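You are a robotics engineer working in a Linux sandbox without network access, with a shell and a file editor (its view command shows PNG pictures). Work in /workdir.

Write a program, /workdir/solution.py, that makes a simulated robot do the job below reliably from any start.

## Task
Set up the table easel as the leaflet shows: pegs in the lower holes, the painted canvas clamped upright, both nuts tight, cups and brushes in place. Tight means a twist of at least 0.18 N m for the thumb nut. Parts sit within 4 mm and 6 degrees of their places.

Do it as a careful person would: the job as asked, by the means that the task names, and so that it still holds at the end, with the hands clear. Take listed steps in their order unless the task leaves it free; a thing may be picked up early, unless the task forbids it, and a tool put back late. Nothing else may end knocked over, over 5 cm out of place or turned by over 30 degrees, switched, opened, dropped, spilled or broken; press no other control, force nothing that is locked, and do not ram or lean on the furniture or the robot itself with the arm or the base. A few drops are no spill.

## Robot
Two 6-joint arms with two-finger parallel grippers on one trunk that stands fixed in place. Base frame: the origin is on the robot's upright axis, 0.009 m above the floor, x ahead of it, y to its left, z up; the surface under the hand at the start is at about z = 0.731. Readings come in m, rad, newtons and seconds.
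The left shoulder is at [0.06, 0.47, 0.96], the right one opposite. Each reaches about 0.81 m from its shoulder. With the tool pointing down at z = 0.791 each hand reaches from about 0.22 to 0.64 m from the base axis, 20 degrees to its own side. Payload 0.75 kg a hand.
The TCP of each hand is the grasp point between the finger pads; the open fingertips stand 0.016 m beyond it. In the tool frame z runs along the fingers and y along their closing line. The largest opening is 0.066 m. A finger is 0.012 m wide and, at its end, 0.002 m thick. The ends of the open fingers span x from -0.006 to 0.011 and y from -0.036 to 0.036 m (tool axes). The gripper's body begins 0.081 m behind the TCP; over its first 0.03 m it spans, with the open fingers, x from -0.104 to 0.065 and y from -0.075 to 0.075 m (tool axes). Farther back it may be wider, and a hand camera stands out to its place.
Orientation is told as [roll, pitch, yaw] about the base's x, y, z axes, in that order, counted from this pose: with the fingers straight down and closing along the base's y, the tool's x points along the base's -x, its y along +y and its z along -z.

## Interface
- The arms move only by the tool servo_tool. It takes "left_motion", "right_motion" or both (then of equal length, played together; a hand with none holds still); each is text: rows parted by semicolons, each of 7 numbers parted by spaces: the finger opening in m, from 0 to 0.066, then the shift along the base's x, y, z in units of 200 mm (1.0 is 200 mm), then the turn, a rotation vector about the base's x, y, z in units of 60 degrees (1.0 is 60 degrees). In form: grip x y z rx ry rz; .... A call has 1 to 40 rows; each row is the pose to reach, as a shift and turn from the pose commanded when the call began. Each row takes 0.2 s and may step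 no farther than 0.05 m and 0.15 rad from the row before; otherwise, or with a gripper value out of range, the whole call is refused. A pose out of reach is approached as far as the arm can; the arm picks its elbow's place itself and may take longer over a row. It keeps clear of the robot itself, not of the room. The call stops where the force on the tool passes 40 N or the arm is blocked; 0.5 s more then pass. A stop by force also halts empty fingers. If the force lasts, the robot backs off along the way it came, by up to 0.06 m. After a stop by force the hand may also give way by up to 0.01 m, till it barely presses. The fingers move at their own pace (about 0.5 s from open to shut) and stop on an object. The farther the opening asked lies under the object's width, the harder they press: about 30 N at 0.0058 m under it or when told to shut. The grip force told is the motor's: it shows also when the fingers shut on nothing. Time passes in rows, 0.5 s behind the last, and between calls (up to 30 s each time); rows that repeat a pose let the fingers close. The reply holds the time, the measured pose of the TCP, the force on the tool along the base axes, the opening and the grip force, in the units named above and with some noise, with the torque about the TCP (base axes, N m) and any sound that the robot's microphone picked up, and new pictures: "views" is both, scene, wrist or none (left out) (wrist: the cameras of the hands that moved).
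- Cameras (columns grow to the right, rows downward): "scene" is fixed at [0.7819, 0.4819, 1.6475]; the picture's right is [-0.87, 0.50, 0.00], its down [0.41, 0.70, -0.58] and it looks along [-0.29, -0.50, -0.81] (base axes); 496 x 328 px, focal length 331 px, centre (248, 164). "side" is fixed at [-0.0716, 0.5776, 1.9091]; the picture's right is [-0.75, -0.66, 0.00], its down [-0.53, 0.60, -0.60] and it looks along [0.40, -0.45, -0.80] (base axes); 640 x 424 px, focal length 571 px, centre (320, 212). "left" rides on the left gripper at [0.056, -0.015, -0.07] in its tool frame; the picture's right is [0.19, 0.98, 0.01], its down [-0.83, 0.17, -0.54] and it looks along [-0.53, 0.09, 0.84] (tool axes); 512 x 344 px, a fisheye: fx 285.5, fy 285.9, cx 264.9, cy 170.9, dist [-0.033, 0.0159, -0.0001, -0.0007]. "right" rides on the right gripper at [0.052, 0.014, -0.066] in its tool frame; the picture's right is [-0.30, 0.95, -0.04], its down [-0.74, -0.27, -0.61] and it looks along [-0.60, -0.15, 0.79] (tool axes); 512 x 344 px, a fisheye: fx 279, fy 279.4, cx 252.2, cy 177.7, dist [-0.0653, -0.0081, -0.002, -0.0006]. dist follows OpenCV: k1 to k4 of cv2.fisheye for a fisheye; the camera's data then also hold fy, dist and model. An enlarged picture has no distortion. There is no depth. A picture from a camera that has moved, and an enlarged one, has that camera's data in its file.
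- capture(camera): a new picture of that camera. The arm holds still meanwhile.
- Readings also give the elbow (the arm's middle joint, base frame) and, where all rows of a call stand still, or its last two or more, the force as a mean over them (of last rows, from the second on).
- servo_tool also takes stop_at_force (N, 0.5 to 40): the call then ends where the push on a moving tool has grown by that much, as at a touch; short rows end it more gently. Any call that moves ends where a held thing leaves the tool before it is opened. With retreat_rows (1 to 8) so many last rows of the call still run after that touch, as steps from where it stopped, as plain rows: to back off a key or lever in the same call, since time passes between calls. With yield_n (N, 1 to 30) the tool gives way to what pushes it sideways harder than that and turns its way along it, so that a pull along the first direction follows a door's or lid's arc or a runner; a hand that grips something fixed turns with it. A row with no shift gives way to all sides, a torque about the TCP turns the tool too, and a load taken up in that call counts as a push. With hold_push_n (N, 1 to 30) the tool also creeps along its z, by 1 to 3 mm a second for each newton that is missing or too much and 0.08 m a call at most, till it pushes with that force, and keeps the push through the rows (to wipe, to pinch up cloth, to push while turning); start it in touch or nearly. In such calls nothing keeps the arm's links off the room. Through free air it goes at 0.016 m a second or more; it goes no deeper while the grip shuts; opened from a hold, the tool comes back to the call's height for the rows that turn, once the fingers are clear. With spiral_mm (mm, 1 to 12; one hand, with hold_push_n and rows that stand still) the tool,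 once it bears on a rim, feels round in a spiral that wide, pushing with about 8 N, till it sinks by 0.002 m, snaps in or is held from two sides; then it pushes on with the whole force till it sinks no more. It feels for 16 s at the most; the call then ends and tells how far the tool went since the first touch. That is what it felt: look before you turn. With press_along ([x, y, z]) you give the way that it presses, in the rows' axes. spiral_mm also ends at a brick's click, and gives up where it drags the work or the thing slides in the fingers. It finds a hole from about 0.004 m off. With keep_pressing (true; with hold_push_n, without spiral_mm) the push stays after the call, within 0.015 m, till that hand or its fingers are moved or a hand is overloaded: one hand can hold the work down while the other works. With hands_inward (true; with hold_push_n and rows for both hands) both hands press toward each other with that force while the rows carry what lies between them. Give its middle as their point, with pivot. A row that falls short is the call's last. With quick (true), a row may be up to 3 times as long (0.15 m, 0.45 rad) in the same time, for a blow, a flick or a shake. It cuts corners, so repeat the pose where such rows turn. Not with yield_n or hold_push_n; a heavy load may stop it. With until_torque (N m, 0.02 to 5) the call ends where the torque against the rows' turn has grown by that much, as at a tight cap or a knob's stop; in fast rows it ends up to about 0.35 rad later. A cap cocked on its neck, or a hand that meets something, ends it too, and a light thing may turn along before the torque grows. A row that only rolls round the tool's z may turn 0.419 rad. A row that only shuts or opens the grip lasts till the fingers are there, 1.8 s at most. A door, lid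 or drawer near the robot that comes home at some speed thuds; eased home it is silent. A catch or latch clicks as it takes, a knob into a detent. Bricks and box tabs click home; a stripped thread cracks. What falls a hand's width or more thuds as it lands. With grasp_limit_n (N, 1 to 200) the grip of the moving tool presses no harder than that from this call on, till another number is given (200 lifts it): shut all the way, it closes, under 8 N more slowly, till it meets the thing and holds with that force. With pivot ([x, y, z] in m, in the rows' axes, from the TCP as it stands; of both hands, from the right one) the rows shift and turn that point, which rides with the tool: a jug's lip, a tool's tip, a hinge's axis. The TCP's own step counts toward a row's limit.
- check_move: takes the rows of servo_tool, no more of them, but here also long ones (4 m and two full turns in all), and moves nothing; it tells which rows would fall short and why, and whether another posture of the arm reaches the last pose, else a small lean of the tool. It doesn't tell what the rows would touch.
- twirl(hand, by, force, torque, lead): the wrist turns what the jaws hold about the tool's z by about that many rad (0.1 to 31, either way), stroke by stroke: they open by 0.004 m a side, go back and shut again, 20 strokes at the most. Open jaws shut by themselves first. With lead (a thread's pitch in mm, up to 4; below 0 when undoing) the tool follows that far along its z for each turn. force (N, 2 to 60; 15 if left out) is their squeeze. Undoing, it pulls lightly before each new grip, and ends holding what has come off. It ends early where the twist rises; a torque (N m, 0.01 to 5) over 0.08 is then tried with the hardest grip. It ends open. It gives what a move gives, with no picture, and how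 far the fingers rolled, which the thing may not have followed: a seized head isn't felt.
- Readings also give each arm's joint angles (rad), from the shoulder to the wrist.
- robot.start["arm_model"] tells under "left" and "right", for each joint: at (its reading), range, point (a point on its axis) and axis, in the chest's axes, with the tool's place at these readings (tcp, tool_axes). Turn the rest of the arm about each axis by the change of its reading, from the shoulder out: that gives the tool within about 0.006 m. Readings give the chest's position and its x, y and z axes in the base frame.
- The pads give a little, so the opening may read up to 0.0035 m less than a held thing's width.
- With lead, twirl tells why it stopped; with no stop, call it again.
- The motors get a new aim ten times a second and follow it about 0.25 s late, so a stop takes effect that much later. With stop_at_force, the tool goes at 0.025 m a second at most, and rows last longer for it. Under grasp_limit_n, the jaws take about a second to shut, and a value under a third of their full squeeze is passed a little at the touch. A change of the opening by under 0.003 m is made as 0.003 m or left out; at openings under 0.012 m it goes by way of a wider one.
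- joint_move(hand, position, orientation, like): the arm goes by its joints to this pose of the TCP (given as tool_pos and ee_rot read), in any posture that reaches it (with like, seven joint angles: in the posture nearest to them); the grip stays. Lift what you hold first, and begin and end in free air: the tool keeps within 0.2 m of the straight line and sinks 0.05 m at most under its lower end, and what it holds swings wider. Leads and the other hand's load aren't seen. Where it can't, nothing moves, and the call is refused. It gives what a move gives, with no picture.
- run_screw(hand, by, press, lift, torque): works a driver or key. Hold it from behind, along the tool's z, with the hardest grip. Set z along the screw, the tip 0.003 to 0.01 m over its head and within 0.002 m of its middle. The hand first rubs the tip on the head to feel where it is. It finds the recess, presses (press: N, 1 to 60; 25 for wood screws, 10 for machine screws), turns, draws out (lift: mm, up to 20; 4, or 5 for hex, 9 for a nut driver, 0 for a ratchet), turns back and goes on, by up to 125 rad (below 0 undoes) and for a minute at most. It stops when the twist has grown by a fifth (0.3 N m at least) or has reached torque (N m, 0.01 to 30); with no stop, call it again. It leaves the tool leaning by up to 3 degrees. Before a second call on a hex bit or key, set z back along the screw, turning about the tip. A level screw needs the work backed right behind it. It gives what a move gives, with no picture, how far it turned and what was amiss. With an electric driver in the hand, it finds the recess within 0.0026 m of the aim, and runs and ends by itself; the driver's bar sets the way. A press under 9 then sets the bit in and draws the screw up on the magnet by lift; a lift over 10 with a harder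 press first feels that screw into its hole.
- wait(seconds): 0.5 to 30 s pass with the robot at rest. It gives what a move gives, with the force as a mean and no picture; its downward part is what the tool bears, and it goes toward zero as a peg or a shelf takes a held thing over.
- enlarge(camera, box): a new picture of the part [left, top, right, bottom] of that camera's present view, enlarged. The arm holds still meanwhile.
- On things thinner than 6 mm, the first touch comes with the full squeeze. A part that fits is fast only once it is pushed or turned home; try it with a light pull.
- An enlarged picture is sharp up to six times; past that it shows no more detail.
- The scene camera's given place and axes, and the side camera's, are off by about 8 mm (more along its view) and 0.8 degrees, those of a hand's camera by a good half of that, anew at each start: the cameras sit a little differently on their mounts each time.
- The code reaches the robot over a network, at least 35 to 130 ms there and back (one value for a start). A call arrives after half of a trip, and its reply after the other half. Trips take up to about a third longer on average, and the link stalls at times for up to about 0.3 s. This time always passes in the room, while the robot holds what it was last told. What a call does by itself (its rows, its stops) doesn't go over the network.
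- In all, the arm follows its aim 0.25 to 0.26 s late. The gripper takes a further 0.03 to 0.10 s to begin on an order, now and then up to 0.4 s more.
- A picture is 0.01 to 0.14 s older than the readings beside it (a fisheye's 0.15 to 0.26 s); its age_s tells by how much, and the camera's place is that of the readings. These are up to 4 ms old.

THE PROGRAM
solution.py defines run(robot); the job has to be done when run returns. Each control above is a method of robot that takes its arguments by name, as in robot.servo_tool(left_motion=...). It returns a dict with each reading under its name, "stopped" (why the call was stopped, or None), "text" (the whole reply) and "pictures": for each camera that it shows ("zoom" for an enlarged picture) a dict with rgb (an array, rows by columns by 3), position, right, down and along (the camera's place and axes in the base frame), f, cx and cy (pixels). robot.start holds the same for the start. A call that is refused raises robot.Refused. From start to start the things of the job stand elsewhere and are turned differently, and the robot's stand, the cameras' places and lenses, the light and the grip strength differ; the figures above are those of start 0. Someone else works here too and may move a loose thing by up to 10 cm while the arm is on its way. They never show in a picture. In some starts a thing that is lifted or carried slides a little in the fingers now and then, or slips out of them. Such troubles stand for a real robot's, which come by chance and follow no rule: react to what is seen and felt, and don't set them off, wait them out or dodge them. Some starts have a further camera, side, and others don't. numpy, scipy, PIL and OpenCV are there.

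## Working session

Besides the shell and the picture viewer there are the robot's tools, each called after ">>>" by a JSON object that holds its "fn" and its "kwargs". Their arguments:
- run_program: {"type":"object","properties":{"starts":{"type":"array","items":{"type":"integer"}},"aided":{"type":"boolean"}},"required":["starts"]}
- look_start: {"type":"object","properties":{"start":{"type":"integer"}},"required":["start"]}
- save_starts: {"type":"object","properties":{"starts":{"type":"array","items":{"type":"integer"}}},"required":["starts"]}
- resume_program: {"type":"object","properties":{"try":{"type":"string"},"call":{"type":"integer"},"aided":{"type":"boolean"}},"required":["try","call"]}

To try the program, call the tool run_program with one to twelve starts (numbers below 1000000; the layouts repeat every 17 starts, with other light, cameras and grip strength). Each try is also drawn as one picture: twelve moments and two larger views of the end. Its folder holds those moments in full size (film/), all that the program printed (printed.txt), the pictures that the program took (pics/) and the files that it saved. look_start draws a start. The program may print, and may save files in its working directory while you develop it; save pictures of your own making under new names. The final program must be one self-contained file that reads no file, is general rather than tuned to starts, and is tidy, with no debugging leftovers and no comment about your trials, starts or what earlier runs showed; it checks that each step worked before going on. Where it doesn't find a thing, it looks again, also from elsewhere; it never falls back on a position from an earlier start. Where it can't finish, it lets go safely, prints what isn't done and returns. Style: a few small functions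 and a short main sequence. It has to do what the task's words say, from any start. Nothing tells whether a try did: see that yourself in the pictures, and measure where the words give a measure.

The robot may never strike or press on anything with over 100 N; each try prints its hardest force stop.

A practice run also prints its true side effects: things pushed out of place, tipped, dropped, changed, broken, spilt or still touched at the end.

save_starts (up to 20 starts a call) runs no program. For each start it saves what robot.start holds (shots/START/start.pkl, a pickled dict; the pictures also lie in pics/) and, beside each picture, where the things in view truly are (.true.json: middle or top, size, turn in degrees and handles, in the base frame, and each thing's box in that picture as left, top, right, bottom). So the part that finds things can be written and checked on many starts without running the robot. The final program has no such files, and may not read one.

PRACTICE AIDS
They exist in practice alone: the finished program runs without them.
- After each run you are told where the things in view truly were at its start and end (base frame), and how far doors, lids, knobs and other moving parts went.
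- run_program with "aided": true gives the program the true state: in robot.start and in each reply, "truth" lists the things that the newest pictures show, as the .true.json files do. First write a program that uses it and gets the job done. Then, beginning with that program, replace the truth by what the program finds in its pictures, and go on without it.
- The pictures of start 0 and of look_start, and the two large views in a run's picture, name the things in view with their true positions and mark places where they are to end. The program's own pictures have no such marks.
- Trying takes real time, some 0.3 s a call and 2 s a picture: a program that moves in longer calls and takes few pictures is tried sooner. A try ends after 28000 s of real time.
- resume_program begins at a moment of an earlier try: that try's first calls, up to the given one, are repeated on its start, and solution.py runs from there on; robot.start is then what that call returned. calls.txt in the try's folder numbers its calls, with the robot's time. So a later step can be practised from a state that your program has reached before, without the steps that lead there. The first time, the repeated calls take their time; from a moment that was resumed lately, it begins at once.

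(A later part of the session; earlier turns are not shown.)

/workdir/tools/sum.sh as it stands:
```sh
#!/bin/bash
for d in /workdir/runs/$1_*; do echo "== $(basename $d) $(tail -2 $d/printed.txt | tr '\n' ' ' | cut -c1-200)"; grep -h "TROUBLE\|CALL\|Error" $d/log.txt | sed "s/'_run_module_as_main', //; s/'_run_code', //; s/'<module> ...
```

>>> {"fn": "run_program", "kwargs": {"starts": [135,136,140,143,145,146,149,150]}}

```text
start 135: the program ran to its end; ended at 3018 s after 1708 calls; force stops 0; side effects: none; picture: runs/074_start135/film.png
truly, at the start (base frame, m): easel base middle [0.415, -0.043, 0.785], turned -84.0 degrees; easel upright middle [0.587, 0.071, 0.871], turned 70.0 degrees; easel upright middle [0.576, -0.097, 0.871], turned 83.0 degrees; rest peg middle [0.259, -0.335, 0.771], turned -52.0 degrees; cross rail middle [0.366, 0.22, 0.761], turned 65.0 degrees; picture ledge middle [0.45, 0.255, 0.764], turned 79.0 degrees; top clamp middle [0.549, 0.227, 0.764], turned 86.0 degrees; head rail middle [0.633, 0.242, 0.76], turned -117.0 degrees; painted canvas middle [0.556, -0.332, 0.804], turned 83.0 degrees; dipper cup middle [0.37, -0.247, 0.773], turned -118.0 degrees; dipper cup middle [0.501, -0.359, 0.773], turned -139.0 degrees; blue stencil brush middle [0.458, -0.356, 0.814], turned -180.0 degrees; green stencil brush middle [0.47, -0.3, 0.809], turned 129.0 degrees; yellow stencil brush middle [0.459, -0.231, 0.804], turned 109.0 degrees; thumb nut middle [0.296, -0.055, 0.761], turned -112.0 degrees; thumb nut middle [0.318, -0.252, 0.761], turned -75.0 degrees
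truly, at the end (base frame, m): easel base middle [0.418, -0.041, 0.785], turned -85.0 degrees; easel upright middle [0.429, 0.02, 0.895], turned 95.0 degrees; easel upright middle [0.44, -0.098, 0.895], turned 95.0 degrees; rest peg middle [0.42, -0.1, 0.837], turned -86.0 degrees; cross rail middle [0.421, -0.04, 0.82], turned -85.0 degrees; picture ledge middle [0.417, -0.04, 0.854], turned -85.0 degrees; top clamp middle [0.44, -0.038, 0.959], turned -85.0 degrees; head rail middle [0.453, -0.038, 0.993], turned 94.0 degrees; painted canvas middle [0.421, -0.042, 0.908], turned -85.0 degrees; dipper cup middle [0.373, 0.078, 0.781], turned -177.0 degrees; dipper cup middle [0.443, 0.084, 0.781], turned -3.0 degrees; blue stencil brush middle [0.475, -0.162, 0.822], turned -150.0 degrees; green stencil brush middle [0.429, -0.166, 0.817], turned -97.0 degrees; yellow stencil brush middle [0.384, -0.17, 0.812], turned -98.0 degrees; thumb nut middle [0.45, 0.022, 1.007], turned -148.0 degrees; thumb nut middle [0.46, -0.096, 1.007], turned 75.0 degrees
fitted 16 [1708 t3018 cpu323] MB 466

start 136: the program ran to its end; ended at 2997 s after 1757 calls; force stops 0; side effects: none; picture: runs/074_start136/film.png
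truly, at the start (base frame, m): easel base middle [0.469, -0.031, 0.768], turned -83.0 degrees; easel upright middle [0.635, 0.056, 0.854], turned 87.0 degrees; rest peg middle [0.364, -0.325, 0.754], turned -155.0 degrees; easel upright middle [0.603, -0.083, 0.854], turned 98.0 degrees; rest peg middle [0.355, 0.012, 0.754], turned 116.0 degrees; cross rail middle [0.375, 0.284, 0.744], turned 65.0 degrees; picture ledge middle [0.467, 0.24, 0.747], turned 76.0 degrees; top clamp middle [0.567, 0.263, 0.747], turned -106.0 degrees; head rail middle [0.663, 0.224, 0.743], turned -98.0 degrees; painted canvas middle [0.623, -0.319, 0.787], turned 87.0 degrees; dipper cup middle [0.415, -0.284, 0.756], turned 107.0 degrees; dipper cup middle [0.499, -0.517, 0.75], turned -92.0 degrees; blue stencil brush middle [0.53, -0.293, 0.797], turned -135.0 degrees; green stencil brush middle [0.514, -0.401, 0.792], turned -108.0 degrees; yellow stencil brush middle [0.503, -0.238, 0.787], turned -61.0 degrees; thumb nut middle [0.336, -0.142, 0.744], turned -28.0 degrees
truly, at the end (base frame, m): easel base middle [0.47, -0.031, 0.768], turned -82.0 degrees; easel upright middle [0.478, 0.03, 0.877], turned 98.0 degrees; easel upright middle [0.494, -0.088, 0.877], turned 98.0 degrees; rest peg middle [0.459, 0.027, 0.82], turned -76.0 degrees; cross rail middle [0.473, -0.031, 0.803], turned 98.0 degrees; picture ledge middle [0.469, -0.031, 0.837], turned -82.0 degrees; top clamp middle [0.492, -0.028, 0.942], turned -82.0 degrees; head rail middle [0.505, -0.026, 0.976], turned -83.0 degrees; painted canvas middle [0.473, -0.03, 0.89], turned -82.0 degrees; dipper cup middle [0.419, 0.085, 0.764], turned 49.0 degrees; dipper cup middle [0.489, 0.094, 0.764], turned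 -82.0 degrees; blue stencil brush middle [0.533, -0.15, 0.805], turned -107.0 degrees; green stencil brush middle [0.487, -0.156, 0.8], turned -70.0 degrees; yellow stencil brush middle [0.442, -0.162, 0.795], turned 63.0 degrees; thumb nut middle [0.499, 0.033, 0.989], turned -105.0 degrees; thumb nut middle [0.515, -0.085, 0.989], turned 106.0 degrees
fitted 16 [1757 t2996 cpu286] MB 469

start 140: the program ran to its end; ended at 2761 s after 1577 calls; force stops 0; side effects: none; picture: runs/074_start140/film.png
truly, at the start (base frame, m): easel base middle [0.417, 0.066, 0.782], turned -83.0 degrees; easel upright middle [0.565, 0.19, 0.868], turned 80.0 degrees; rest peg middle [0.324, -0.067, 0.768], turned -16.0 degrees; easel upright middle [0.586, 0.052, 0.868], turned 103.0 degrees; rest peg middle [0.464, -0.142, 0.768], turned -51.0 degrees; cross rail middle [0.275, 0.289, 0.758], turned -96.0 degrees; picture ledge middle [0.47, 0.36, 0.761], turned -69.0 degrees; top clamp middle [0.368, 0.324, 0.761], turned 86.0 degrees; head rail middle [0.581, 0.395, 0.757], turned -14.0 degrees; painted canvas middle [0.627, -0.21, 0.801], turned 95.0 degrees; dipper cup middle [0.45, -0.186, 0.77], turned -147.0 degrees; dipper cup middle [0.534, -0.34, 0.77], turned -142.0 degrees; blue stencil brush middle [0.526, -0.306, 0.811], turned 147.0 degrees; green stencil brush middle [0.526, -0.132, 0.806], turned 49.0 degrees; yellow stencil brush middle [0.508, -0.237, 0.801], turned 49.0 degrees; thumb nut middle [0.572, -0.212, 0.758], turned -111.0 degrees
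truly, at the end (base frame, m): easel base middle [0.418, 0.067, 0.782], turned -83.0 degrees; easel upright middle [0.426, 0.129, 0.891], turned 98.0 degrees; rest peg middle [0.407, 0.126, 0.834], turned -84.0 degrees; easel upright middle [0.442, 0.01, 0.891], turned 98.0 degrees; rest peg middle [0.422, 0.008, 0.834], turned 127.0 degrees; cross rail middle [0.421, 0.067, 0.817], turned -83.0 degrees; picture ledge middle [0.417, 0.068, 0.851], turned -83.0 degrees; top clamp middle [0.439, 0.071, 0.956], turned -83.0 degrees; head rail middle [0.453, 0.073, 0.99], turned -83.0 degrees; painted canvas middle [0.421, 0.066, 0.905], turned -83.0 degrees; dipper cup middle [0.367, 0.183, 0.778], turned 140.0 degrees; dipper cup middle [0.437, 0.192, 0.778], turned 60.0 degrees; blue stencil brush middle [0.48, -0.052, 0.819], turned 176.0 degrees; green stencil brush middle [0.435, -0.058, 0.814], turned 158.0 degrees; yellow stencil brush middle [0.389, -0.064, 0.809], turned 147.0 degrees; thumb nut middle [0.447, 0.131, 1.004], turned -135.0 degrees
fitted 16 [1577 t2761 cpu258] MB 465

start 143: the program ran to its end; ended at 2938 s after 1571 calls; force stops 0; side effects: none; picture: runs/074_start143/film.png
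truly, at the start (base frame, m): easel base middle [0.373, -0.008, 0.771], turned -87.0 degrees; easel upright middle [0.572, 0.103, 0.858], turned 88.0 degrees; rest peg middle [0.594, -0.341, 0.757], turned -36.0 degrees; easel upright middle [0.567, -0.037, 0.858], turned 88.0 degrees; rest peg middle [0.334, -0.288, 0.757], turned -79.0 degrees; cross rail middle [0.31, 0.292, 0.747], turned 86.0 degrees; picture ledge middle [0.402, 0.28, 0.751], turned 83.0 degrees; top clamp middle [0.485, 0.258, 0.75], turned 93.0 degrees; head rail middle [0.575, 0.266, 0.746], turned 101.0 degrees; painted canvas middle [0.568, -0.272, 0.79], turned 88.0 degrees; dipper cup middle [0.262, -0.061, 0.757], turned -17.0 degrees; dipper cup middle [0.422, -0.391, 0.759], turned -89.0 degrees; blue stencil brush middle [0.453, -0.247, 0.801], turned -156.0 degrees; green stencil brush middle [0.47, -0.204, 0.796], turned 160.0 degrees; yellow stencil brush middle [0.465, -0.333, 0.791], turned 52.0 degrees; thumb nut middle [0.259, -0.396, 0.742], turned -125.0 degrees
truly, at the end (base frame, m): easel base middle [0.373, -0.008, 0.771], turned -87.0 degrees; easel upright middle [0.386, 0.053, 0.881], turned 93.0 degrees; rest peg middle [0.268, -0.11, 0.747], turned 120.0 degrees; easel upright middle [0.393, -0.067, 0.881], turned 93.0 degrees; rest peg middle [0.366, 0.053, 0.823], turned 99.0 degrees; cross rail middle [0.376, -0.008, 0.806], turned 93.0 degrees; picture ledge middle [0.371, -0.008, 0.835], turned -88.0 degrees; top clamp middle [0.394, -0.006, 0.941], turned -88.0 degrees; head rail middle [0.408, -0.004, 0.979], turned 92.0 degrees; painted canvas middle [0.375, -0.007, 0.889], turned -88.0 degrees; dipper cup middle [0.331, 0.112, 0.767], turned 34.0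 degrees; dipper cup middle [0.402, 0.116, 0.767], turned 7.0 degrees; blue stencil brush middle [0.427, -0.131, 0.809], turned -132.0 degrees; green stencil brush middle [0.381, -0.133, 0.804], turned -67.0 degrees; yellow stencil brush middle [0.335, -0.136, 0.799], turned 72.0 degrees; thumb nut middle [0.413, -0.065, 0.993], turned 72.0 degrees
Stopped: the ledge has not stayed in its place.
fitted 15 [1571 t2938 cpu362] MB 474

start 145: the program ran to its end; ended at 2824 s after 1487 calls; force stops 0; side effects: none; picture: runs/074_start145/film.png
truly, at the start (base frame, m): easel base middle [0.399, 0.024, 0.767], turned -77.0 degrees; easel upright middle [0.561, 0.131, 0.854], turned 110.0 degrees; rest peg middle [0.304, -0.015, 0.753], turned -107.0 degrees; easel upright middle [0.593, -0.009, 0.854], turned 92.0 degrees; rest peg middle [0.311, -0.134, 0.753], turned -19.0 degrees; cross rail middle [0.336, 0.283, 0.743], turned -87.0 degrees; picture ledge middle [0.4, 0.285, 0.747], turned 99.0 degrees; top clamp middle [0.493, 0.308, 0.746], turned -91.0 degrees; head rail middle [0.592, 0.231, 0.742], turned -65.0 degrees; painted canvas middle [0.609, -0.244, 0.786], turned 92.0 degrees; dipper cup middle [0.304, -0.097, 0.755], turned -127.0 degrees; dipper cup middle [0.544, -0.347, 0.755], turned -154.0 degrees; blue stencil brush middle [0.511, -0.312, 0.797], turned -157.0 degrees; green stencil brush middle [0.514, -0.267, 0.792], turned -139.0 degrees; yellow stencil brush middle [0.508, -0.203, 0.787], turned 144.0 degrees; thumb nut middle [0.456, -0.16, 0.744], turned -68.0 degrees
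truly, at the end (base frame, m): easel base middle [0.4, 0.025, 0.767], turned -77.0 degrees; easel upright middle [0.403, 0.086, 0.877], turned 103.0 degrees; rest peg middle [0.384, 0.082, 0.819], turned -68.0 degrees; easel upright middle [0.43, -0.029, 0.877], turned 103.0 degrees; rest peg middle [0.411, -0.034, 0.819], turned 94.0 degrees; cross rail middle [0.403, 0.025, 0.802], turned -77.0 degrees; picture ledge middle [0.399, 0.024, 0.836], turned -77.0 degrees; top clamp middle [0.422, 0.03, 0.941], turned -77.0 degrees; head rail middle [0.434, 0.033, 0.976], turned -78.0 degrees; painted canvas middle [0.403, 0.025, 0.89], turned -77.0 degrees; dipper cup middle [0.339, 0.135, 0.763], turned -155.0 degrees; dipper cup middle [0.406, 0.151, 0.763], turned 23.0 degrees; blue stencil brush middle [0.474, -0.087, 0.805], turned -132.0 degrees; green stencil brush middle [0.429, -0.098, 0.8], turned -17.0 degrees; yellow stencil brush middle [0.385, -0.108, 0.795], turned -92.0 degrees; thumb nut middle [0.423, 0.091, 0.989], turned -82.0 degrees
fitted 16 [1487 t2824 cpu309] MB 460

start 146: the program ran to its end; ended at 2892 s after 1527 calls; force stops 0; side effects: none; picture: runs/074_start146/film.png
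truly, at the start (base frame, m): easel base middle [0.416, -0.008, 0.771], turned -88.0 degrees; easel upright middle [0.581, 0.099, 0.857], turned -84.0 degrees; rest peg middle [0.493, -0.237, 0.757], turned 52.0 degrees; easel upright middle [0.569, -0.037, 0.857], turned 100.0 degrees; rest peg middle [0.306, -0.231, 0.751], turned -9.0 degrees; cross rail middle [0.305, 0.254, 0.747], turned -93.0 degrees; picture ledge middle [0.487, 0.246, 0.75], turned 110.0 degrees; top clamp middle [0.377, 0.248, 0.75], turned -93.0 degrees; head rail middle [0.562, 0.278, 0.746], turned 96.0 degrees; painted canvas middle [0.631, -0.273, 0.79], turned 96.0 degrees; dipper cup middle [0.444, -0.286, 0.759], turned -112.0 degrees; dipper cup middle [0.586, -0.357, 0.759], turned -108.0 degrees; blue stencil brush middle [0.539, -0.348, 0.8], turned 111.0 degrees; green stencil brush middle [0.527, -0.308, 0.795], turned 158.0 degrees; yellow stencil brush middle [0.525, -0.219, 0.79], turned 69.0 degrees; thumb nut middle [0.325, -0.333, 0.745], turned -5.0 degrees
truly, at the end (base frame, m): easel base middle [0.417, -0.007, 0.771], turned -88.0 degrees; easel upright middle [0.43, 0.053, 0.88], turned -88.0 degrees; easel upright middle [0.435, -0.066, 0.88], turned 92.0 degrees; rest peg middle [0.416, -0.067, 0.823], turned 85.0 degrees; cross rail middle [0.419, -0.007, 0.806], turned -88.0 degrees; picture ledge middle [0.415, -0.007, 0.84], turned -88.0 degrees; top clamp middle [0.439, -0.006, 0.945], turned -88.0 degrees; head rail middle [0.451, -0.006, 0.979], turned 91.0 degrees; painted canvas middle [0.42, -0.007, 0.894], turned -88.0 degrees; dipper cup middle [0.376, 0.114, 0.767], turned -65.0 degrees; dipper cup middle [0.447, 0.116, 0.767], turned 74.0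 degrees; blue stencil brush middle [0.468, -0.131, 0.808], turned 153.0 degrees; green stencil brush middle [0.422, -0.133, 0.803], turned -57.0 degrees; yellow stencil brush middle [0.376, -0.135, 0.798], turned -160.0 degrees; thumb nut middle [0.451, 0.054, 0.993], turned -110.0 degrees; thumb nut middle [0.456, -0.065, 0.993], turned 89.0 degrees
fitted 16 [1527 t2892 cpu321] MB 460

start 149: the program ran to its end; ended at 3114 s after 1740 calls; force stops 0; side effects: none; picture: runs/074_start149/film.png
truly, at the start (base frame, m): easel base middle [0.417, 0.055, 0.781], turned -87.0 degrees; easel upright middle [0.59, 0.172, 0.867], turned 95.0 degrees; rest peg middle [0.301, -0.315, 0.761], turned 178.0 degrees; easel upright middle [0.594, 0.032, 0.867], turned 92.0 degrees; rest peg middle [0.307, -0.031, 0.767], turned -35.0 degrees; cross rail middle [0.324, 0.426, 0.757], turned -109.0 degrees; picture ledge middle [0.39, 0.337, 0.76], turned -110.0 degrees; top clamp middle [0.49, 0.376, 0.76], turned -96.0 degrees; head rail middle [0.604, 0.392, 0.756], turned -89.0 degrees; painted canvas middle [0.611, -0.203, 0.8], turned 92.0 degrees; dipper cup middle [0.463, -0.169, 0.769], turned 134.0 degrees; dipper cup middle [0.455, -0.246, 0.769], turned -80.0 degrees; blue stencil brush middle [0.493, -0.252, 0.81], turned 154.0 degrees; green stencil brush middle [0.511, -0.206, 0.805], turned -156.0 degrees; yellow stencil brush middle [0.509, -0.141, 0.8], turned -44.0 degrees; thumb nut middle [0.552, -0.182, 0.757], turned -35.0 degrees
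truly, at the end (base frame, m): easel base middle [0.418, 0.055, 0.781], turned -87.0 degrees; easel upright middle [0.431, 0.115, 0.891], turned 93.0 degrees; rest peg middle [0.418, -0.004, 0.833], turned -97.0 degrees; easel upright middle [0.437, -0.004, 0.891], turned 93.0 degrees; cross rail middle [0.421, 0.055, 0.816], turned -87.0 degrees; picture ledge middle [0.417, 0.055, 0.85], turned -87.0 degrees; top clamp middle [0.44, 0.056, 0.955], turned -87.0 degrees; head rail middle [0.453, 0.056, 0.989], turned -88.0 degrees; painted canvas middle [0.422, 0.056, 0.904], turned -87.0 degrees; dipper cup middle [0.377, 0.175, 0.777], turned 69.0 degrees; dipper cup middle [0.447, 0.179, 0.777], turned -119.0 degrees; blue stencil brush middle [0.471, -0.068, 0.818], turned 176.0 degrees; green stencil brush middle [0.425, -0.071, 0.813], turned -23.0 degrees; yellow stencil brush middle [0.379, -0.073, 0.808], turned 68.0 degrees; thumb nut middle [0.458, -0.002, 1.003], turned -165.0 degrees; thumb nut middle [0.452, 0.116, 1.003], turned -160.0 degrees
fitted 16 [1740 t3114 cpu402] MB 488

start 150: the program ran to its end; ended at 3244 s after 1737 calls; force stops 1, the hardest at 42 N; side effects: none; picture: runs/074_start150/film.png
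truly, at the start (base frame, m): easel base middle [0.423, -0.11, 0.786], turned 97.0 degrees; easel upright middle [0.552, 0.02, 0.873], turned 90.0 degrees; rest peg middle [0.271, -0.335, 0.772], turned -55.0 degrees; easel upright middle [0.552, -0.12, 0.873], turned 90.0 degrees; rest peg middle [0.282, -0.422, 0.772], turned 64.0 degrees; cross rail middle [0.327, 0.224, 0.762], turned 86.0 degrees; picture ledge middle [0.402, 0.194, 0.766], turned 91.0 degrees; top clamp middle [0.475, 0.216, 0.765], turned 98.0 degrees; head rail middle [0.581, 0.284, 0.761], turned -148.0 degrees; painted canvas middle [0.562, -0.355, 0.805], turned 90.0 degrees; dipper cup middle [0.296, -0.238, 0.774], turned 70.0 degrees; dipper cup middle [0.35, -0.536, 0.768], turned 12.0 degrees; blue stencil brush middle [0.442, -0.434, 0.816], turned -14.0 degrees; green stencil brush middle [0.484, -0.35, 0.811], turned 41.0 degrees; yellow stencil brush middle [0.462, -0.29, 0.806], turned 90.0 degrees; thumb nut middle [0.284, -0.154, 0.763], turned 24.0 degrees
truly, at the end (base frame, m): easel base middle [0.424, -0.113, 0.786], turned 97.0 degrees; easel upright middle [0.401, -0.056, 0.896], turned 97.0 degrees; rest peg middle [0.434, -0.172, 0.838], turned 132.0 degrees; easel upright middle [0.415, -0.174, 0.896], turned 97.0 degrees; rest peg middle [0.42, -0.053, 0.838], turned -111.0 degrees; cross rail middle [0.421, -0.114, 0.821], turned 97.0 degrees; picture ledge middle [0.426, -0.113, 0.855], turned 97.0 degrees; top clamp middle [0.403, -0.116, 0.96], turned 97.0 degrees; head rail middle [0.389, -0.118, 0.994], turned 96.0 degrees; painted canvas middle [0.421, -0.113, 0.909], turned 97.0 degrees; dipper cup middle [0.474, -0.23, 0.782], turned -58.0 degrees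; dipper cup middle [0.404, -0.238, 0.782], turned -43.0 degrees; blue stencil brush middle [0.363, 0.007, 0.824], turned 92.0 degrees; green stencil brush middle [0.409, 0.012, 0.819], turned 77.0 degrees; yellow stencil brush middle [0.455, 0.018, 0.814], turned -107.0 degrees; thumb nut middle [0.395, -0.177, 1.008], turned 113.0 degrees
fitted 16 [1737 t3244 cpu568] MB 443
```

```bash
cd /workdir; tools/sum.sh 074 150 8; echo; grep -n "STEP\|MISPLACED\|touch\|press\|helper\|twist\|stroke\|CANVAS" runs/074_start143/log.txt | cut -c1-190 | head -90
```

```text
== 074_start135 fitted 16 [1708 t3018 cpu323] MB 466 
  TROUBLE [257 t487 cpu116] (the upright sticks,) [put_in, set_down, run]
  TROUBLE [286 t536 cpu122] (the upright sticks,) [put_in, set_down, run]
== 074_start136 fitted 16 [1757 t2996 cpu286] MB 469 
  TROUBLE [248 t468 cpu107] (the upright does not sit right,) [put_in, confirm]
  TROUBLE [278 t513 cpu110] (the upright has moved too far in the fingers for this plan,) [put_in, set_down, line_up]
CALL 349 servo_tool [stopped in row 1 (left hand): the held thing left the tool; the commanded pose is now the measured one]
  TROUBLE [349 t622 cpu125] (the cross rail has slipped from the fingers,) [put_in, fetch, take, check_hold]
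== 074_start140 fitted 16 [1577 t2761 cpu258] MB 465 
  TROUBLE [170 t355 cpu99] (the upright sticks,) [put_in, set_down, run]
  TROUBLE [200 t395 cpu101] (the upright sticks,) [put_in, set_down, run]
== 074_start143 Stopped: the ledge has not stayed in its place. fitted 15 [1571 t2938 cpu362] MB 474 
  TROUBLE [623 t1130 cpu194] (the clamp is not where it should be,) [put_in, fetch, take, update]
  TROUBLE [635 t1148 cpu198] (the clamp has gone,) [put_in, fetch, locate]
  TROUBLE [1570 t2934 cpu362] (the ledge has not stayed in its place,) [go_over, confirm, misplacement]
== 074_start145 fitted 16 [1487 t2824 cpu309] MB 460 
== 074_start146 fitted 16 [1527 t2892 cpu321] MB 460 
== 074_start149 fitted 16 [1740 t3114 cpu402] MB 488 
  TROUBLE [175 t366 cpu103] (the upright sticks,) [put_in, set_down, run]
  TROUBLE [208 t409 cpu108] (the upright sticks,) [put_in, set_down, run]
  TROUBLE [246 t468 cpu119] (the upright sticks,) [put_in, set_down, run]
  TROUBLE [279 t521 cpu128] (the upright sticks,) [put_in, set_down, run]
== 074_start150 fitted 16 [1737 t3244 cpu568] MB 443 
CALL 612 servo_tool [stopped in row 5 (left hand): the held thing left the tool; the commanded pose is now the measured one]
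  TROUBLE [612 t1048 cpu150] (the left arm did not get through,) [put_in, set_down, line_up, go]
CALL 1218 servo_tool [heard: thud, stopped in row 5 (right hand): the held thing left the tool; the commanded pose is now the measured one]
  TROUBLE [1218 t2218 cpu225] (the right arm did not get through,) [put_in, set_down, line_up, go]
  TROUBLE [1272 t2355 cpu301] (the yellow brush has gone,) [put_in, fetch, locate]
CALL 1311 servo_tool [stops so far: 1, the hardest at 42 N, stopped in row 12 (right hand): the force on the tool passed its limit at 42 N (the readin
  TROUBLE [1327 t2505 cpu379] (the yellow brush has gone,) [put_in, fetch, locate]
  TROUBLE [1379 t2651 cpu473] (the yellow brush has gone,) [put_in, fetch, locate]

20:STEP 0 upright [122 t281 cpu95]
34:  MISPLACED upright [ 0.2 -0.4  0.9] tilt 0.6
36:STEP 1 upright [180 t374 cpu103]
49:  MISPLACED upright [-0.3 -0.1  0. ] tilt 0.6
51:STEP 2 cross rail [242 t474 cpu111]
63:  MISPLACED cross rail [ 0.7 -0.   0.4] tilt 0.5
65:STEP 3 peg [307 t571 cpu116]
77:  MISPLACED peg [-0.2 -1.2  0.7] tilt 1.7
79:STEP 4 peg [363 t670 cpu125]
101:  MISPLACED peg [-0.1 -0.   0.9] tilt 2.0
103:STEP 5 ledge [480 t878 cpu165]
118:  MISPLACED ledge [ 0.5  0.4 -0.8] tilt 2.7
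120:STEP 6 canvas [566 t1035 cpu186]
132:  MISPLACED canvas [-0.8  2.3 -0.6] tilt 0.5
134:STEP 7 clamp [613 t1111 cpu193]
169:  MISPLACED clamp [ 0.3 -0.9  1.2] tilt 4.6
171:STEP 8 head rail [711 t1305 cpu285]
183:  MISPLACED head rail [ 0.3 -0.1  0.2] tilt 3.0
185:STEP 9 nut [760 t1379 cpu290]
197:  MISPLACED nut [0.8 1.5 0.2] tilt 0.5
199:  touch right [-0.   -0.78  0.63] [0.2 0.7 0.1] [0.9 0.5 1.3] [816 t1475 cpu300]
200:  press True 2 [ 0.6  1.4 -2.6] [ 0.4 -1.1  6.9]
202:  helper [ 1.2  1.6 -3.6] [1.3 0.  5.8]
203:    stroke 1 left 135 (135.0, 6) 0.12  135 [-0.1 -1.5 -0.1] T 0.04 F [-1. -2. -0.] 0.0259 [827 t1495 cpu300]
204:    stroke 7 left 135 (135.0, 6) 0.12  135 [-0.9 -1.7  0.2] T 0.07 F [-4. -3. -2.] 0.0256 [851 t1576 cpu301]
205:    stroke 13 left 135 (135.0, 6) 0.12  135 [-0.1 -1.2  0.1] T 0.02 F [-4. -4. -1.] 0.0256 [875 t1662 cpu301]
206:    stroke 17 left 135 (135.0, 6) 0.12 STOP 12 [-0.4 -0.6  1.2] T -0.05 F [-5. -2. -3.] 0.0256 [892 t1714 cpu301]
207:    stroke 18 left 135 (85.5, 2) 0.12 STOP 50 [-0.9 -0.   0. ] T -0.03 F [-2. -3. -1.] 0.0259 [898 t1721 cpu301]
208:    twist 0.31 idle [ 4  1 -2 -2  0  0  0  2  4] T [24 22 16  9  7 11 20 24 32] w [9 9 9 9 6 6 6 6 6] drift 2.1 lever 0.0 [922 t1750 cpu301]
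209:    twist 0.32 idle [ 0  0 -2 -3 -1  4  2  3  1] T [28 32 26 22 17 10  2 12 23] w [6 6 9 9 9 9 6 6 6] drift 2.3 lever 0.0 [944 t1778 cpu301]
210:  helper [-0.5  0.1 -6.2] [0.1 0.  2.4]
214:  MISPLACED nut [-0.3  2.1 -6.1] tilt 0.7
216:STEP 10 nut [959 t1800 cpu303]
228:  MISPLACED nut [ 0.1  0.5 -0.2] tilt 0.3
230:  touch left [0.   0.78 0.63] [ 0.3  1.3 -0.1] [ 0.8 -0.9  1. ] [1013 t1897 cpu310]
231:  press True 2 [ 0.3  0.6 -1.6] [ 0.8 -0.5  6.6]
233:  helper [ 0.1  0.7 -1.7] [ 0.2 -0.5  6.4]
234:    stroke 1 right 120 (120.0, 6) 0.12  120 [-0.3 -1.  -0.5] T 0.03 F [ 4. -3. -1.] 0.0259 [1024 t1916 cpu310]
235:    stroke 7 right 120 (120.0, 6) 0.12  120 [-0.9 -0.5  0.4] T 0.04 F [ 4. -3. -0.] 0.0256 [1048 t1998 cpu310]
236:    stroke 13 right 120 (120.0, 6) 0.12  120 [-0.3 -0.4  0. ] T 0.04 F [ 4. -4. -0.] 0.0256 [1072 t2077 cpu311]
237:    stroke 19 right 120 (120.0, 6) 0.12 STOP 12 [ 0.1 -0.7  1.3] T -0.14 F [ 3. -4. -3.] 0.0256 [1097 t2156 cpu311]
238:    stroke 20 right 120 (78.0, 2) 0.12 STOP 49 [ 0.8 -0.9  1.1] T -0.07 F [-1.  0. -1.] 0.0256 [1103 t2165 cpu311]
239:    twist 0.35 idle [-2  2 -2 -1  0 -2 -2  1  3] T [16 27 35] w [6 6 6] drift 1.4 lever -0.0 [1121 t2186 cpu311]
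240:    twist 0.3 idle [ 2  2  4  2  0 -1  0  0  2] T [ 4 19 31 32 25 17 13 10  1] w [6 6 6 6 9 9 9 9 6] drift 1.2 lever -0.0 [1143 t2213 cpu311]
241:  helper [-1.4 -0.7 -2. ] [-0.3 -1.1  7.3]
245:  MISPLACED nut [ 0.2  0.2 -6.3] tilt 0.4
247:STEP 11 cup [1158 t2236 cpu313]
259:  MISPLACED cup [ 0.6 -0.1 -0.4] tilt 0.1
261:STEP 12 cup [1212 t2329 cpu317]
278:  MISPLACED cup [ 0.5  0.2 -0.2] tilt 0.2
280:STEP 13 yellow brush [1295 t2487 cpu338]
292:  MISPLACED yellow brush [ 0.1 -0.1 -0.2] tilt 0.1
294:STEP 14 green brush [1348 t2572 cpu343]
306:  MISPLACED green brush [ 0.1 -0.2  0.3] tilt 0.2
308:STEP 15 blue brush [1410 t2667 cpu349]
321:  MISPLACED blue brush [0.1 0.2 0.1] tilt 0.1
326:  CANVAS [8.3 0.  0. ]
327:  touch right [-0.   -0.1   0.99] [ 0.7 -0.9 -0.7] [-1.8 -1.5  1.4] [1491 t2800 cpu355]
333:  CANVAS [ 3.2 -0.   0. ]
334:  touch right [-0.   -0.1   0.99] [ 1.6 -2.1 -0.8] [-1.8 -2.3  1. ] [1520 t2854 cpu357]
340:  CANVAS [1.5 0.  0. ]
```

```bash
cd /workdir; sed -n 79,215p runs/074_start143/log.txt | grep -v "register\|likeliest" | cut -c1-170; grep -n "heard" runs/074_start143/*.txt | head; ls runs/074_start143/*.jpg | tr '\n' ' ' | sed 's#runs/074_start143/##g' | cut -c1-3000
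```

```text
STEP 4 peg [363 t670 cpu125]
    13 examine peg moved [-0.  -0.3 -0.2  0.1 -0.1 -1. ] sup 0.89 90 0.95
  plan [370 t683 cpu140] peg 4.9 right pad [ 0.  0. 25.] z [ 0.21  0.   -0.98] y [0. 1. 0.] ('stand', [0.126, -0.046, 0.006])
    13 take peg moved [ 0.3  0.2  0.3  0.1  0.  -0. ] sup 0.83 77 0.89
  plan [382 t716 cpu154] peg 3.39 right pad [ 0.  0. 25.] z [ 0.21  0.   -0.98] y [0. 1. 0.] ('stand', [0.126, -0.046, 0.006])
    13 find_base base moved [ 0.4 -0.  -0.  -0.  -0.  -0. ] sup 0.91 428 0.95
    14 update_hold peg moved [-1.   0.4  1.3 -0.5 -0.9  0. ] sup 0.89 100 0.95
    15 line_up peg moved [ 0.4  0.7 -0.2 -0.   0.  -0. ] sup 0.87 101 0.93
    sink [0. 0.] 0 [ 0.2  0.7 17.8] -> [-0.4  0.9  0.1] [0.2 0.3 0.1] F [ 1. -2.  8.] w 12.6 24.2 [408 t772 cpu156]
    15 examine peg moved [ 0.4  0.1  0.5 -0.1  0.   0.5] sup 0.93 117 0.96
  plan [418 t788 cpu159] peg 1.08 right pad [ 1.  0. 25.] z [ 0.59  0.   -0.81] y [-0. -1. -0.] seat
    15 take peg moved [ 0.  -0.1 -0.1 -0.   0.1 -0. ] sup 0.87 52 0.94
  plan [428 t803 cpu161] peg 0.37 right pad [ 1.  0. 25.] z [ 0.59  0.   -0.81] y [-0. -1. -0.] seat
    15 find_base base moved [-0.2  0.2  0.  -0.  -0.  -0. ] sup 0.9 473 0.96
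    16 update_hold peg moved [ 0.7  0.  -0.4 -0.   0.6 -0. ] sup 0.82 102 0.81
    17 line_up peg moved [-0.7  0.8  0.1 -0.  -0.  -0. ] sup 0.85 102 0.87
    sink [0. 0.] 0 [ 0.3  1.1 19.2] -> [-0.7 -0.1 14.9] [-0.  -0.1 -0.1] F [5. 1. 5.] w 13.0 23.9 [464 t857 cpu164]
    sink [1.4 0. ] 0 [ 0.8 -0.1 19.3] -> [ 0.4 -0.8  0.1] [-0.   0.3 -0. ] F [4. 2. 5.] w 13.0 23.8 [471 t864 cpu164]
    18 misplacement peg moved [-0.9  0.1  0.1  0.1 -2.   0.2] sup 0.91 77 0.96
  MISPLACED peg [-0.1 -0.   0.9] tilt 2.0
STATE s5 call 480 time 878.2
STEP 5 ledge [480 t878 cpu165]
    18 examine ledge moved [-0.   0.   0.3 -0.1 -0.1  0. ] sup 0.96 511 0.95
  plan [488 t894 cpu173] ledge 3.92 left pad [-56.   0.   6.] z [ 0.  0. -1.] y [ 0. -1.  0.] 527
    18 take ledge moved [ 0.5 -0.5 -0.  -0.2  0.  -0. ] sup 0.94 184 0.92
  plan [498 t917 cpu182] ledge 3.21 left pad [-56.   0.   6.] z [ 0.  0. -1.] y [ 0. -1.  0.] 528
    19 update_hold ledge moved [ 0.2 -0.4 -0.   0.1  0.1  0.1] sup 0.83 755 0.83
    19 take ledge moved [ 0.3  0.3 -0.3  0.1  0.1  0. ] sup 0.85 83 0.81
  plan [522 t966 cpu183] ledge 0.26 right pad [30.  0.  9.] z [-0.95  0.   -0.31] y [ 0. -1.  0.] seat
    19 find_base base moved [ 0.4 -0.3 -0.   0.   0.   0. ] sup 0.91 387 0.94
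    20 update_hold ledge moved [-0.1 -0.6  0.2  0.2 -0.  -0.1] sup 0.92 615 0.92
    21 line_up ledge moved [-0.6  0.4 -0.7 -0.   0.  -0. ] sup 0.94 593 0.94
    sink [0. 0.] 0 [ -0.5  -0.5 171.1] -> [ 0.4  0.3 -1.7] [ 0.1  0.2 -0. ] F [ 0. -1.  1.] w 47.5 23.5 [556 t1019 cpu185]
    22 misplacement ledge moved [ 0.3 -0.5 -0.9  0.3 -2.7 -0.3] sup 0.89 403 0.89
  MISPLACED ledge [ 0.5  0.4 -0.8] tilt 2.7
STATE s6 call 566 time 1035.0
STEP 6 canvas [566 t1035 cpu186]
    22 examine canvas moved [-0.   0.3  0.1  0.2  0.  -0.1] sup 0.89 277 0.9
  plan [572 t1045 cpu187] canvas 0.8 right pad [-1.  0. 84.] z [-0.17  0.   -0.98] y [0. 1. 0.] seat
    22 take canvas moved [ 0.4 -0.2 -0.   0.1 -0.1  0.1] sup 0.84 105 0.79
  plan [581 t1055 cpu187] canvas 0.48 right pad [-1.  0. 84.] z [-0.17  0.   -0.98] y [0. 1. 0.] seat
    22 find_base base moved [-0.1  0.1 -0.   0.   0.   0. ] sup 0.84 496 0.93
    23 update_hold canvas moved [-0.4 -0.5 -1.9 -0.2 -0.   0.1] sup 0.92 324 0.84
    24 line_up canvas moved [-0.7  0.3  0.2 -0.   0.   0. ] sup 0.92 356 0.83
    sink [0. 0.] 0 [0.1 0.2 8.7] -> [-0.5 -0.  -0.7] [0.2 0.  0.2] F [-5.  4.  2.] w 11.2 24.5 [604 t1099 cpu191]
    25 misplacement canvas moved [ 2.1  0.9 -1.  -0.2  0.4  1. ] sup 0.76 238 0.74
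  MISPLACED canvas [-0.8  2.3 -0.6] tilt 0.5
STATE s7 call 613 time 1111.4
STEP 7 clamp [613 t1111 cpu193]
    25 examine clamp moved [-0.  -0.3  0.4 -0.  -0.1  0. ] sup 0.97 468 0.97
  plan [620 t1126 cpu194] clamp 1.14 left pad [-30.   0.  10.] z [ 0.41  0.   -0.91] y [0. 1. 0.] seat
    26 take clamp moved [ 0.5  0.3  0.8  0.2  0.  -0.1] sup 0.21 290 0.17
  TROUBLE [623 t1130 cpu194] ('the clamp is not where it should be',) ['run', 'install', 'put_in', 'fetch', 'take', 'update']
    27 examine clamp moved [-4.6  0.2  0.9  0.2 -0.3  1.6] sup 0.19 524 0.15
    28 examine clamp moved [-13.8  -0.9  -0.8   0.3   0.8   1. ] sup 0.18 526 0.19
  TROUBLE [635 t1148 cpu198] ('the clamp has gone',) ['<module>', 'run', 'install', 'put_in', 'fetch', 'locate']
    28 examine clamp moved [ 0.1  0.1  0.   0.  -0.1  0. ] sup 0.95 458 0.94
    28 examine clamp moved [ 0.  0. -0. -0.  0.  0.] sup 0.94 458 0.93
    29 examine clamp moved [ 2.2  1.  -0.1  0.1 -2.8  0. ] sup 0.32 753 0.31
    30 examine clamp moved [-0.2  0.3 -0.3 -0.6  0.5  0.3] sup 0.33 752 0.3
    31 examine clamp moved [ 0.  0.  0. -0. -0. -0.] sup 0.46 788 0.57
    32 examine clamp moved [ 0.  0.  0. -0. -0. -0.] sup 0.47 788 0.58
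    33 examine clamp moved [-0.1 -0.2  0.   0.1 -0.   0. ] sup 0.62 452 0.5
    34 examine clamp moved [ 0.  0.  0.  0.  0. -0.] sup 0.62 451 0.5
    34 examine clamp moved [-0.1  0.1 -0.2 -0.1 -0.  -0. ] sup 0.96 473 0.96
    34 examine clamp moved [-0.  0. -0.  0. -0.  0.] sup 0.96 473 0.95
    35 examine clamp moved [-2.9 -0.3  0.5 -0.7  3.3 -0.3] sup 0.35 786 0.34
    36 examine clamp moved [-0.4 -0.3  0.4  0.4  0.2  0.3] sup 0.41 785 0.4
    37 examine clamp moved [ 0.1  0.  -0.1 -0.   0.2  0. ] sup 0.49 789 0.6
    38 examine clamp moved [-0.  -0.   0.   0.  -0.2 -0. ] sup 0.48 789 0.59
    39 examine clamp moved [-0.2  0.3 -0.3  0.  -0.2 -0. ] sup 0.65 463 0.51
    40 examine clamp moved [-0.  0. -0.  0. -0.  0.] sup 0.65 463 0.51
  plan [668 t1234 cpu280] clamp 0.98 left pad [-30.   0.  10.] z [ 0.41  0.   -0.91] y [ 0. -1.  0.] seat
    40 take clamp moved [ 0.6 -0.6  0.1 -0.1  0.   0.1] sup 0.94 135 0.94
  plan [677 t1250 cpu280] clamp 0.26 left pad [-30.   0.  10.] z [ 0.41  0.   -0.91] y [ 0. -1.  0.] seat
    40 find_base base moved [ 0.5  0.1 -0.  -0.  -0.  -0.1] sup 0.81 452 0.87
    41 update_hold clamp moved [ 0.   1.6  1.5  0.6  0.  -0.2] sup 0.93 352 0.92
    42 line_up clamp moved [-0.3  0.3 -0.1  0.  -0.  -0. ] sup 0.93 322 0.93
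    sink [0. 0.] 0 [-0.3  0.2 67.2] -> [1.1 0.3 0.2] [-0.  -0.6  0.3] F [0. 1. 9.] w 44.6 24.5 [702 t1293 cpu283]
    43 misplacement clamp moved [-0.6 -0.3  1.3 -0.2  4.6  0.2] sup 0.84 276 0.85
  MISPLACED clamp [ 0.3 -0.9  1.2] tilt 4.6
STATE s8 call 711 time 1304.6
STEP 8 head rail [711 t1305 cpu285]
    43 examine head rail moved [ 0.3 -0.3  0.5  0.4 -0.5 -0. ] sup 0.94 226 0.95
  plan [717 t1317 cpu286] head rail 1.07 left pad [0. 0. 9.] z [ 0.59  0.   -0.81] y [ 0. -1.  0.] seat
    43 take head rail moved [-0.4  0.  -0.1 -0.1 -0.   0. ] sup 0.92 119 0.95
  plan [726 t1329 cpu287] head rail 0.18 left pad [0. 0. 9.] z [ 0.59  0.   -0.81] y [ 0. -1.  0.] seat
    43 find_base base moved [-0.3 -0.9  0.   0.   0.   0. ] sup 0.86 421 0.92
    44 update_hold head rail moved [-0.7 -0.4  0.2  0.2  0.  -0.2] sup 0.93 355 0.96
    45 line_up head rail moved [ 0.   0.2 -0.6 -0.   0.  -0.1] sup 0.92 404 0.95
    sink [0. 0.] 0 [ 0.3  0.5 24.3] -> [ 0.4  0.4 -0.4] [ 0.4 -0.3 -0.1] F [4. 3. 4.] w 20.9 23.9 [751 t1368 cpu288]
    46 misplacement head rail moved [-0.  -0.3  0.2  0.1 -3.  -0.2] sup 0.81 279 0.85
  MISPLACED head rail [ 0.3 -0.1  0.2] tilt 3.0
STATE s9 call 760 time 1379.4
STEP 9 nut [760 t1379 cpu290]
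    46 examine nut moved [-0.1 -0.5  0.1 -0.6  0.4  4.6] sup 0.88 156 0.9
  plan [768 t1396 cpu292] nut 0.85 right pad [ 0.  0. 10.] z [ 0.67  0.   -0.74] y [-0. -1. -0.] seat
    46 take nut moved [ 0.3 -0.2  0.1  0.   0.   0. ] sup 0.85 68 0.92
  plan [777 t1408 cpu293] nut 0.22 right pad [ 0.  0. 10.] z [ 0.67  0.   -0.74] y [-0. -1. -0.] seat
    46 find_base base moved [-0.4  0.6  0.   0.   0.   0.1] sup 0.9 306 0.95
    47 update_hold nut moved [ 0.   1.2 -1.1 -0.  -0.   0. ] sup 0.84 135 0.88
    48 line_up nut moved [-0.3 -0.5  0.7  0.  -0.   0. ] sup 0.87 138 0.9
    sink [0. 0.] 0 [-0.2 -0.1  5.1] -> [-0.3  0.5  0.2] [ 0.   0.7 -0.3] F [ 1. -2.  3.] w 25.9 24.6 [801 t1449 cpu296]
    49 misplacement nut moved [ 1.6 -0.7 -0.1 -1.3  0.4 -8.8] sup 0.88 166 0.91
  MISPLACED nut [0.8 1.5 0.2] tilt 0.5
STATE n9 call 810 time 1459.8
  touch right [-0.   -0.78  0.63] [0.2 0.7 0.1] [0.9 0.5 1.3] [816 t1475 cpu300]
  press True 2 [ 0.6  1.4 -2.6] [ 0.4 -1.1  6.9]
    49 come nut moved [-1.6 -0.6  0.1 -0.7 -0.4 -5. ] sup 0.89 78 0.95
  helper [ 1.2  1.6 -3.6] [1.3 0.  5.8]
    stroke 1 left 135 (135.0, 6) 0.12  135 [-0.1 -1.5 -0.1] T 0.04 F [-1. -2. -0.] 0.0259 [827 t1495 cpu300]
    stroke 7 left 135 (135.0, 6) 0.12  135 [-0.9 -1.7  0.2] T 0.07 F [-4. -3. -2.] 0.0256 [851 t1576 cpu301]
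    stroke 13 left 135 (135.0, 6) 0.12  135 [-0.1 -1.2  0.1] T 0.02 F [-4. -4. -1.] 0.0256 [875 t1662 cpu301]
    stroke 17 left 135 (135.0, 6) 0.12 STOP 12 [-0.4 -0.6  1.2] T -0.05 F [-5. -2. -3.] 0.0256 [892 t1714 cpu301]
    stroke 18 left 135 (85.5, 2) 0.12 STOP 50 [-0.9 -0.   0. ] T -0.03 F [-2. -3. -1.] 0.0259 [898 t1721 cpu301]
    twist 0.31 idle [ 4  1 -2 -2  0  0  0  2  4] T [24 22 16  9  7 11 20 24 32] w [9 9 9 9 6 6 6 6 6] drift 2.1 lever 0.0 [922 t1750 cpu301]
    twist 0.32 idle [ 0  0 -2 -3 -1  4  2  3  1] T [28 32 26 22 17 10  2 12 23] w [6 6 9 9 9 9 6 6 6] drift 2.3 lever 0.0 [944 t1778 cpu301]
  helper [-0.5  0.1 -6.2] [0.1 0.  2.4]
    49 find_base base moved [-0.7 -0.4  0.  -0.  -0.  -0.1] sup 0.95 290 0.96
    50 misplacement nut moved [ 3.   0.6 -1.2  1.   0.8  5.8] sup 0.88 161 0.91
  MISPLACED nut [-0.3  2.1 -6.1] tilt 0.7
STATE s10 call 959 time 1799.9
v001_update_hold_upright.jpg v002_line_up_upright.jpg v003_misplacement_upright.jpg v004_take_upright.jpg v005_update_hold_upright.jpg v006_line_up_upright.jpg v007_misplacement_upright.jpg v008_update_hold_crossrail.jpg v009_line_up_crossrail.jpg v010_misplacement_crossrail.jpg v011_update_hold_peg.jpg v012_line_up_peg.jpg v013_misplacement_peg.jpg v014_update_hold_peg.jpg v015_line_up_peg.jpg v016_update_hold_peg.jpg v017_line_up_peg.jpg v018_misplacement_peg.jpg v019_update_hold_ledge.jpg v020_update_hold_ledge.jpg v021_line_up_ledge.jpg v022_misplacement_ledge.jpg v023_update_hold_canvas.jpg v024_line_up_canvas.jpg v025_misplacement_canvas.jpg v026_take_clamp.jpg v027_examine_clamp.jpg v028_examine_clamp.jpg v029_examine_clamp.jpg v030_examine_clamp.jpg v031_examine_clamp.jpg v032_examine_clamp.jpg v033_examine_clamp.jpg v034_examine_clamp.jpg v035_examine_clamp.jpg v036_examine_clamp.jpg v037_examine_clamp.jpg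 v038_examine_clamp.jpg v039_examine_clamp.jpg v040_examine_clamp.jpg v041_update_hold_clamp.jpg v042_line_up_clamp.jpg v043_misplacement_clamp.jpg v044_update_hold_headrail.jpg v045_line_up_headrail.jpg v046_misplacement_headrail.jpg v047_update_hold_nut.jpg v048_line_up_nut.jpg v049_misplacement_nut.jpg v050_misplacement_nut.jpg v051_update_hold_nut.jpg v052_line_up_nut.jpg v053_misplacement_nut.jpg v054_misplacement_nut.jpg v055_update_hold_cup.jpg v056_line_up_cup.jpg v057_misplacement_cup.jpg v058_update_hold_cup.jpg v059_line_up_cup.jpg v060_misplacement_cup.jpg v061_update_hold_yellowbrush.jpg v062_line_up_yellowbrush.jpg v063_misplacement_yellowbrush.jpg v064_update_hold_greenbrush.jpg v065_line_up_greenbrush.jpg v066_misplacement_greenbrush.jpg v067_update_hold_bluebrush.jpg v068_line_up_bluebrush.jpg v069_misplacement_bluebrush.jpg v070_edge.jpg v071_edge.jpg v072_edge.jpg v073_edge.jpg v074_edge.jpg v075_edge.jpg v076_edge.jpg v077_edge.jpg v078_edge.jpg v079_edge.jpg v080_edge.jpg v081_edge.jpg v082_misplacement_ledge.jpg v083_misplacement_ledge.jpg v084_misplacement_ledge.jpg 
```

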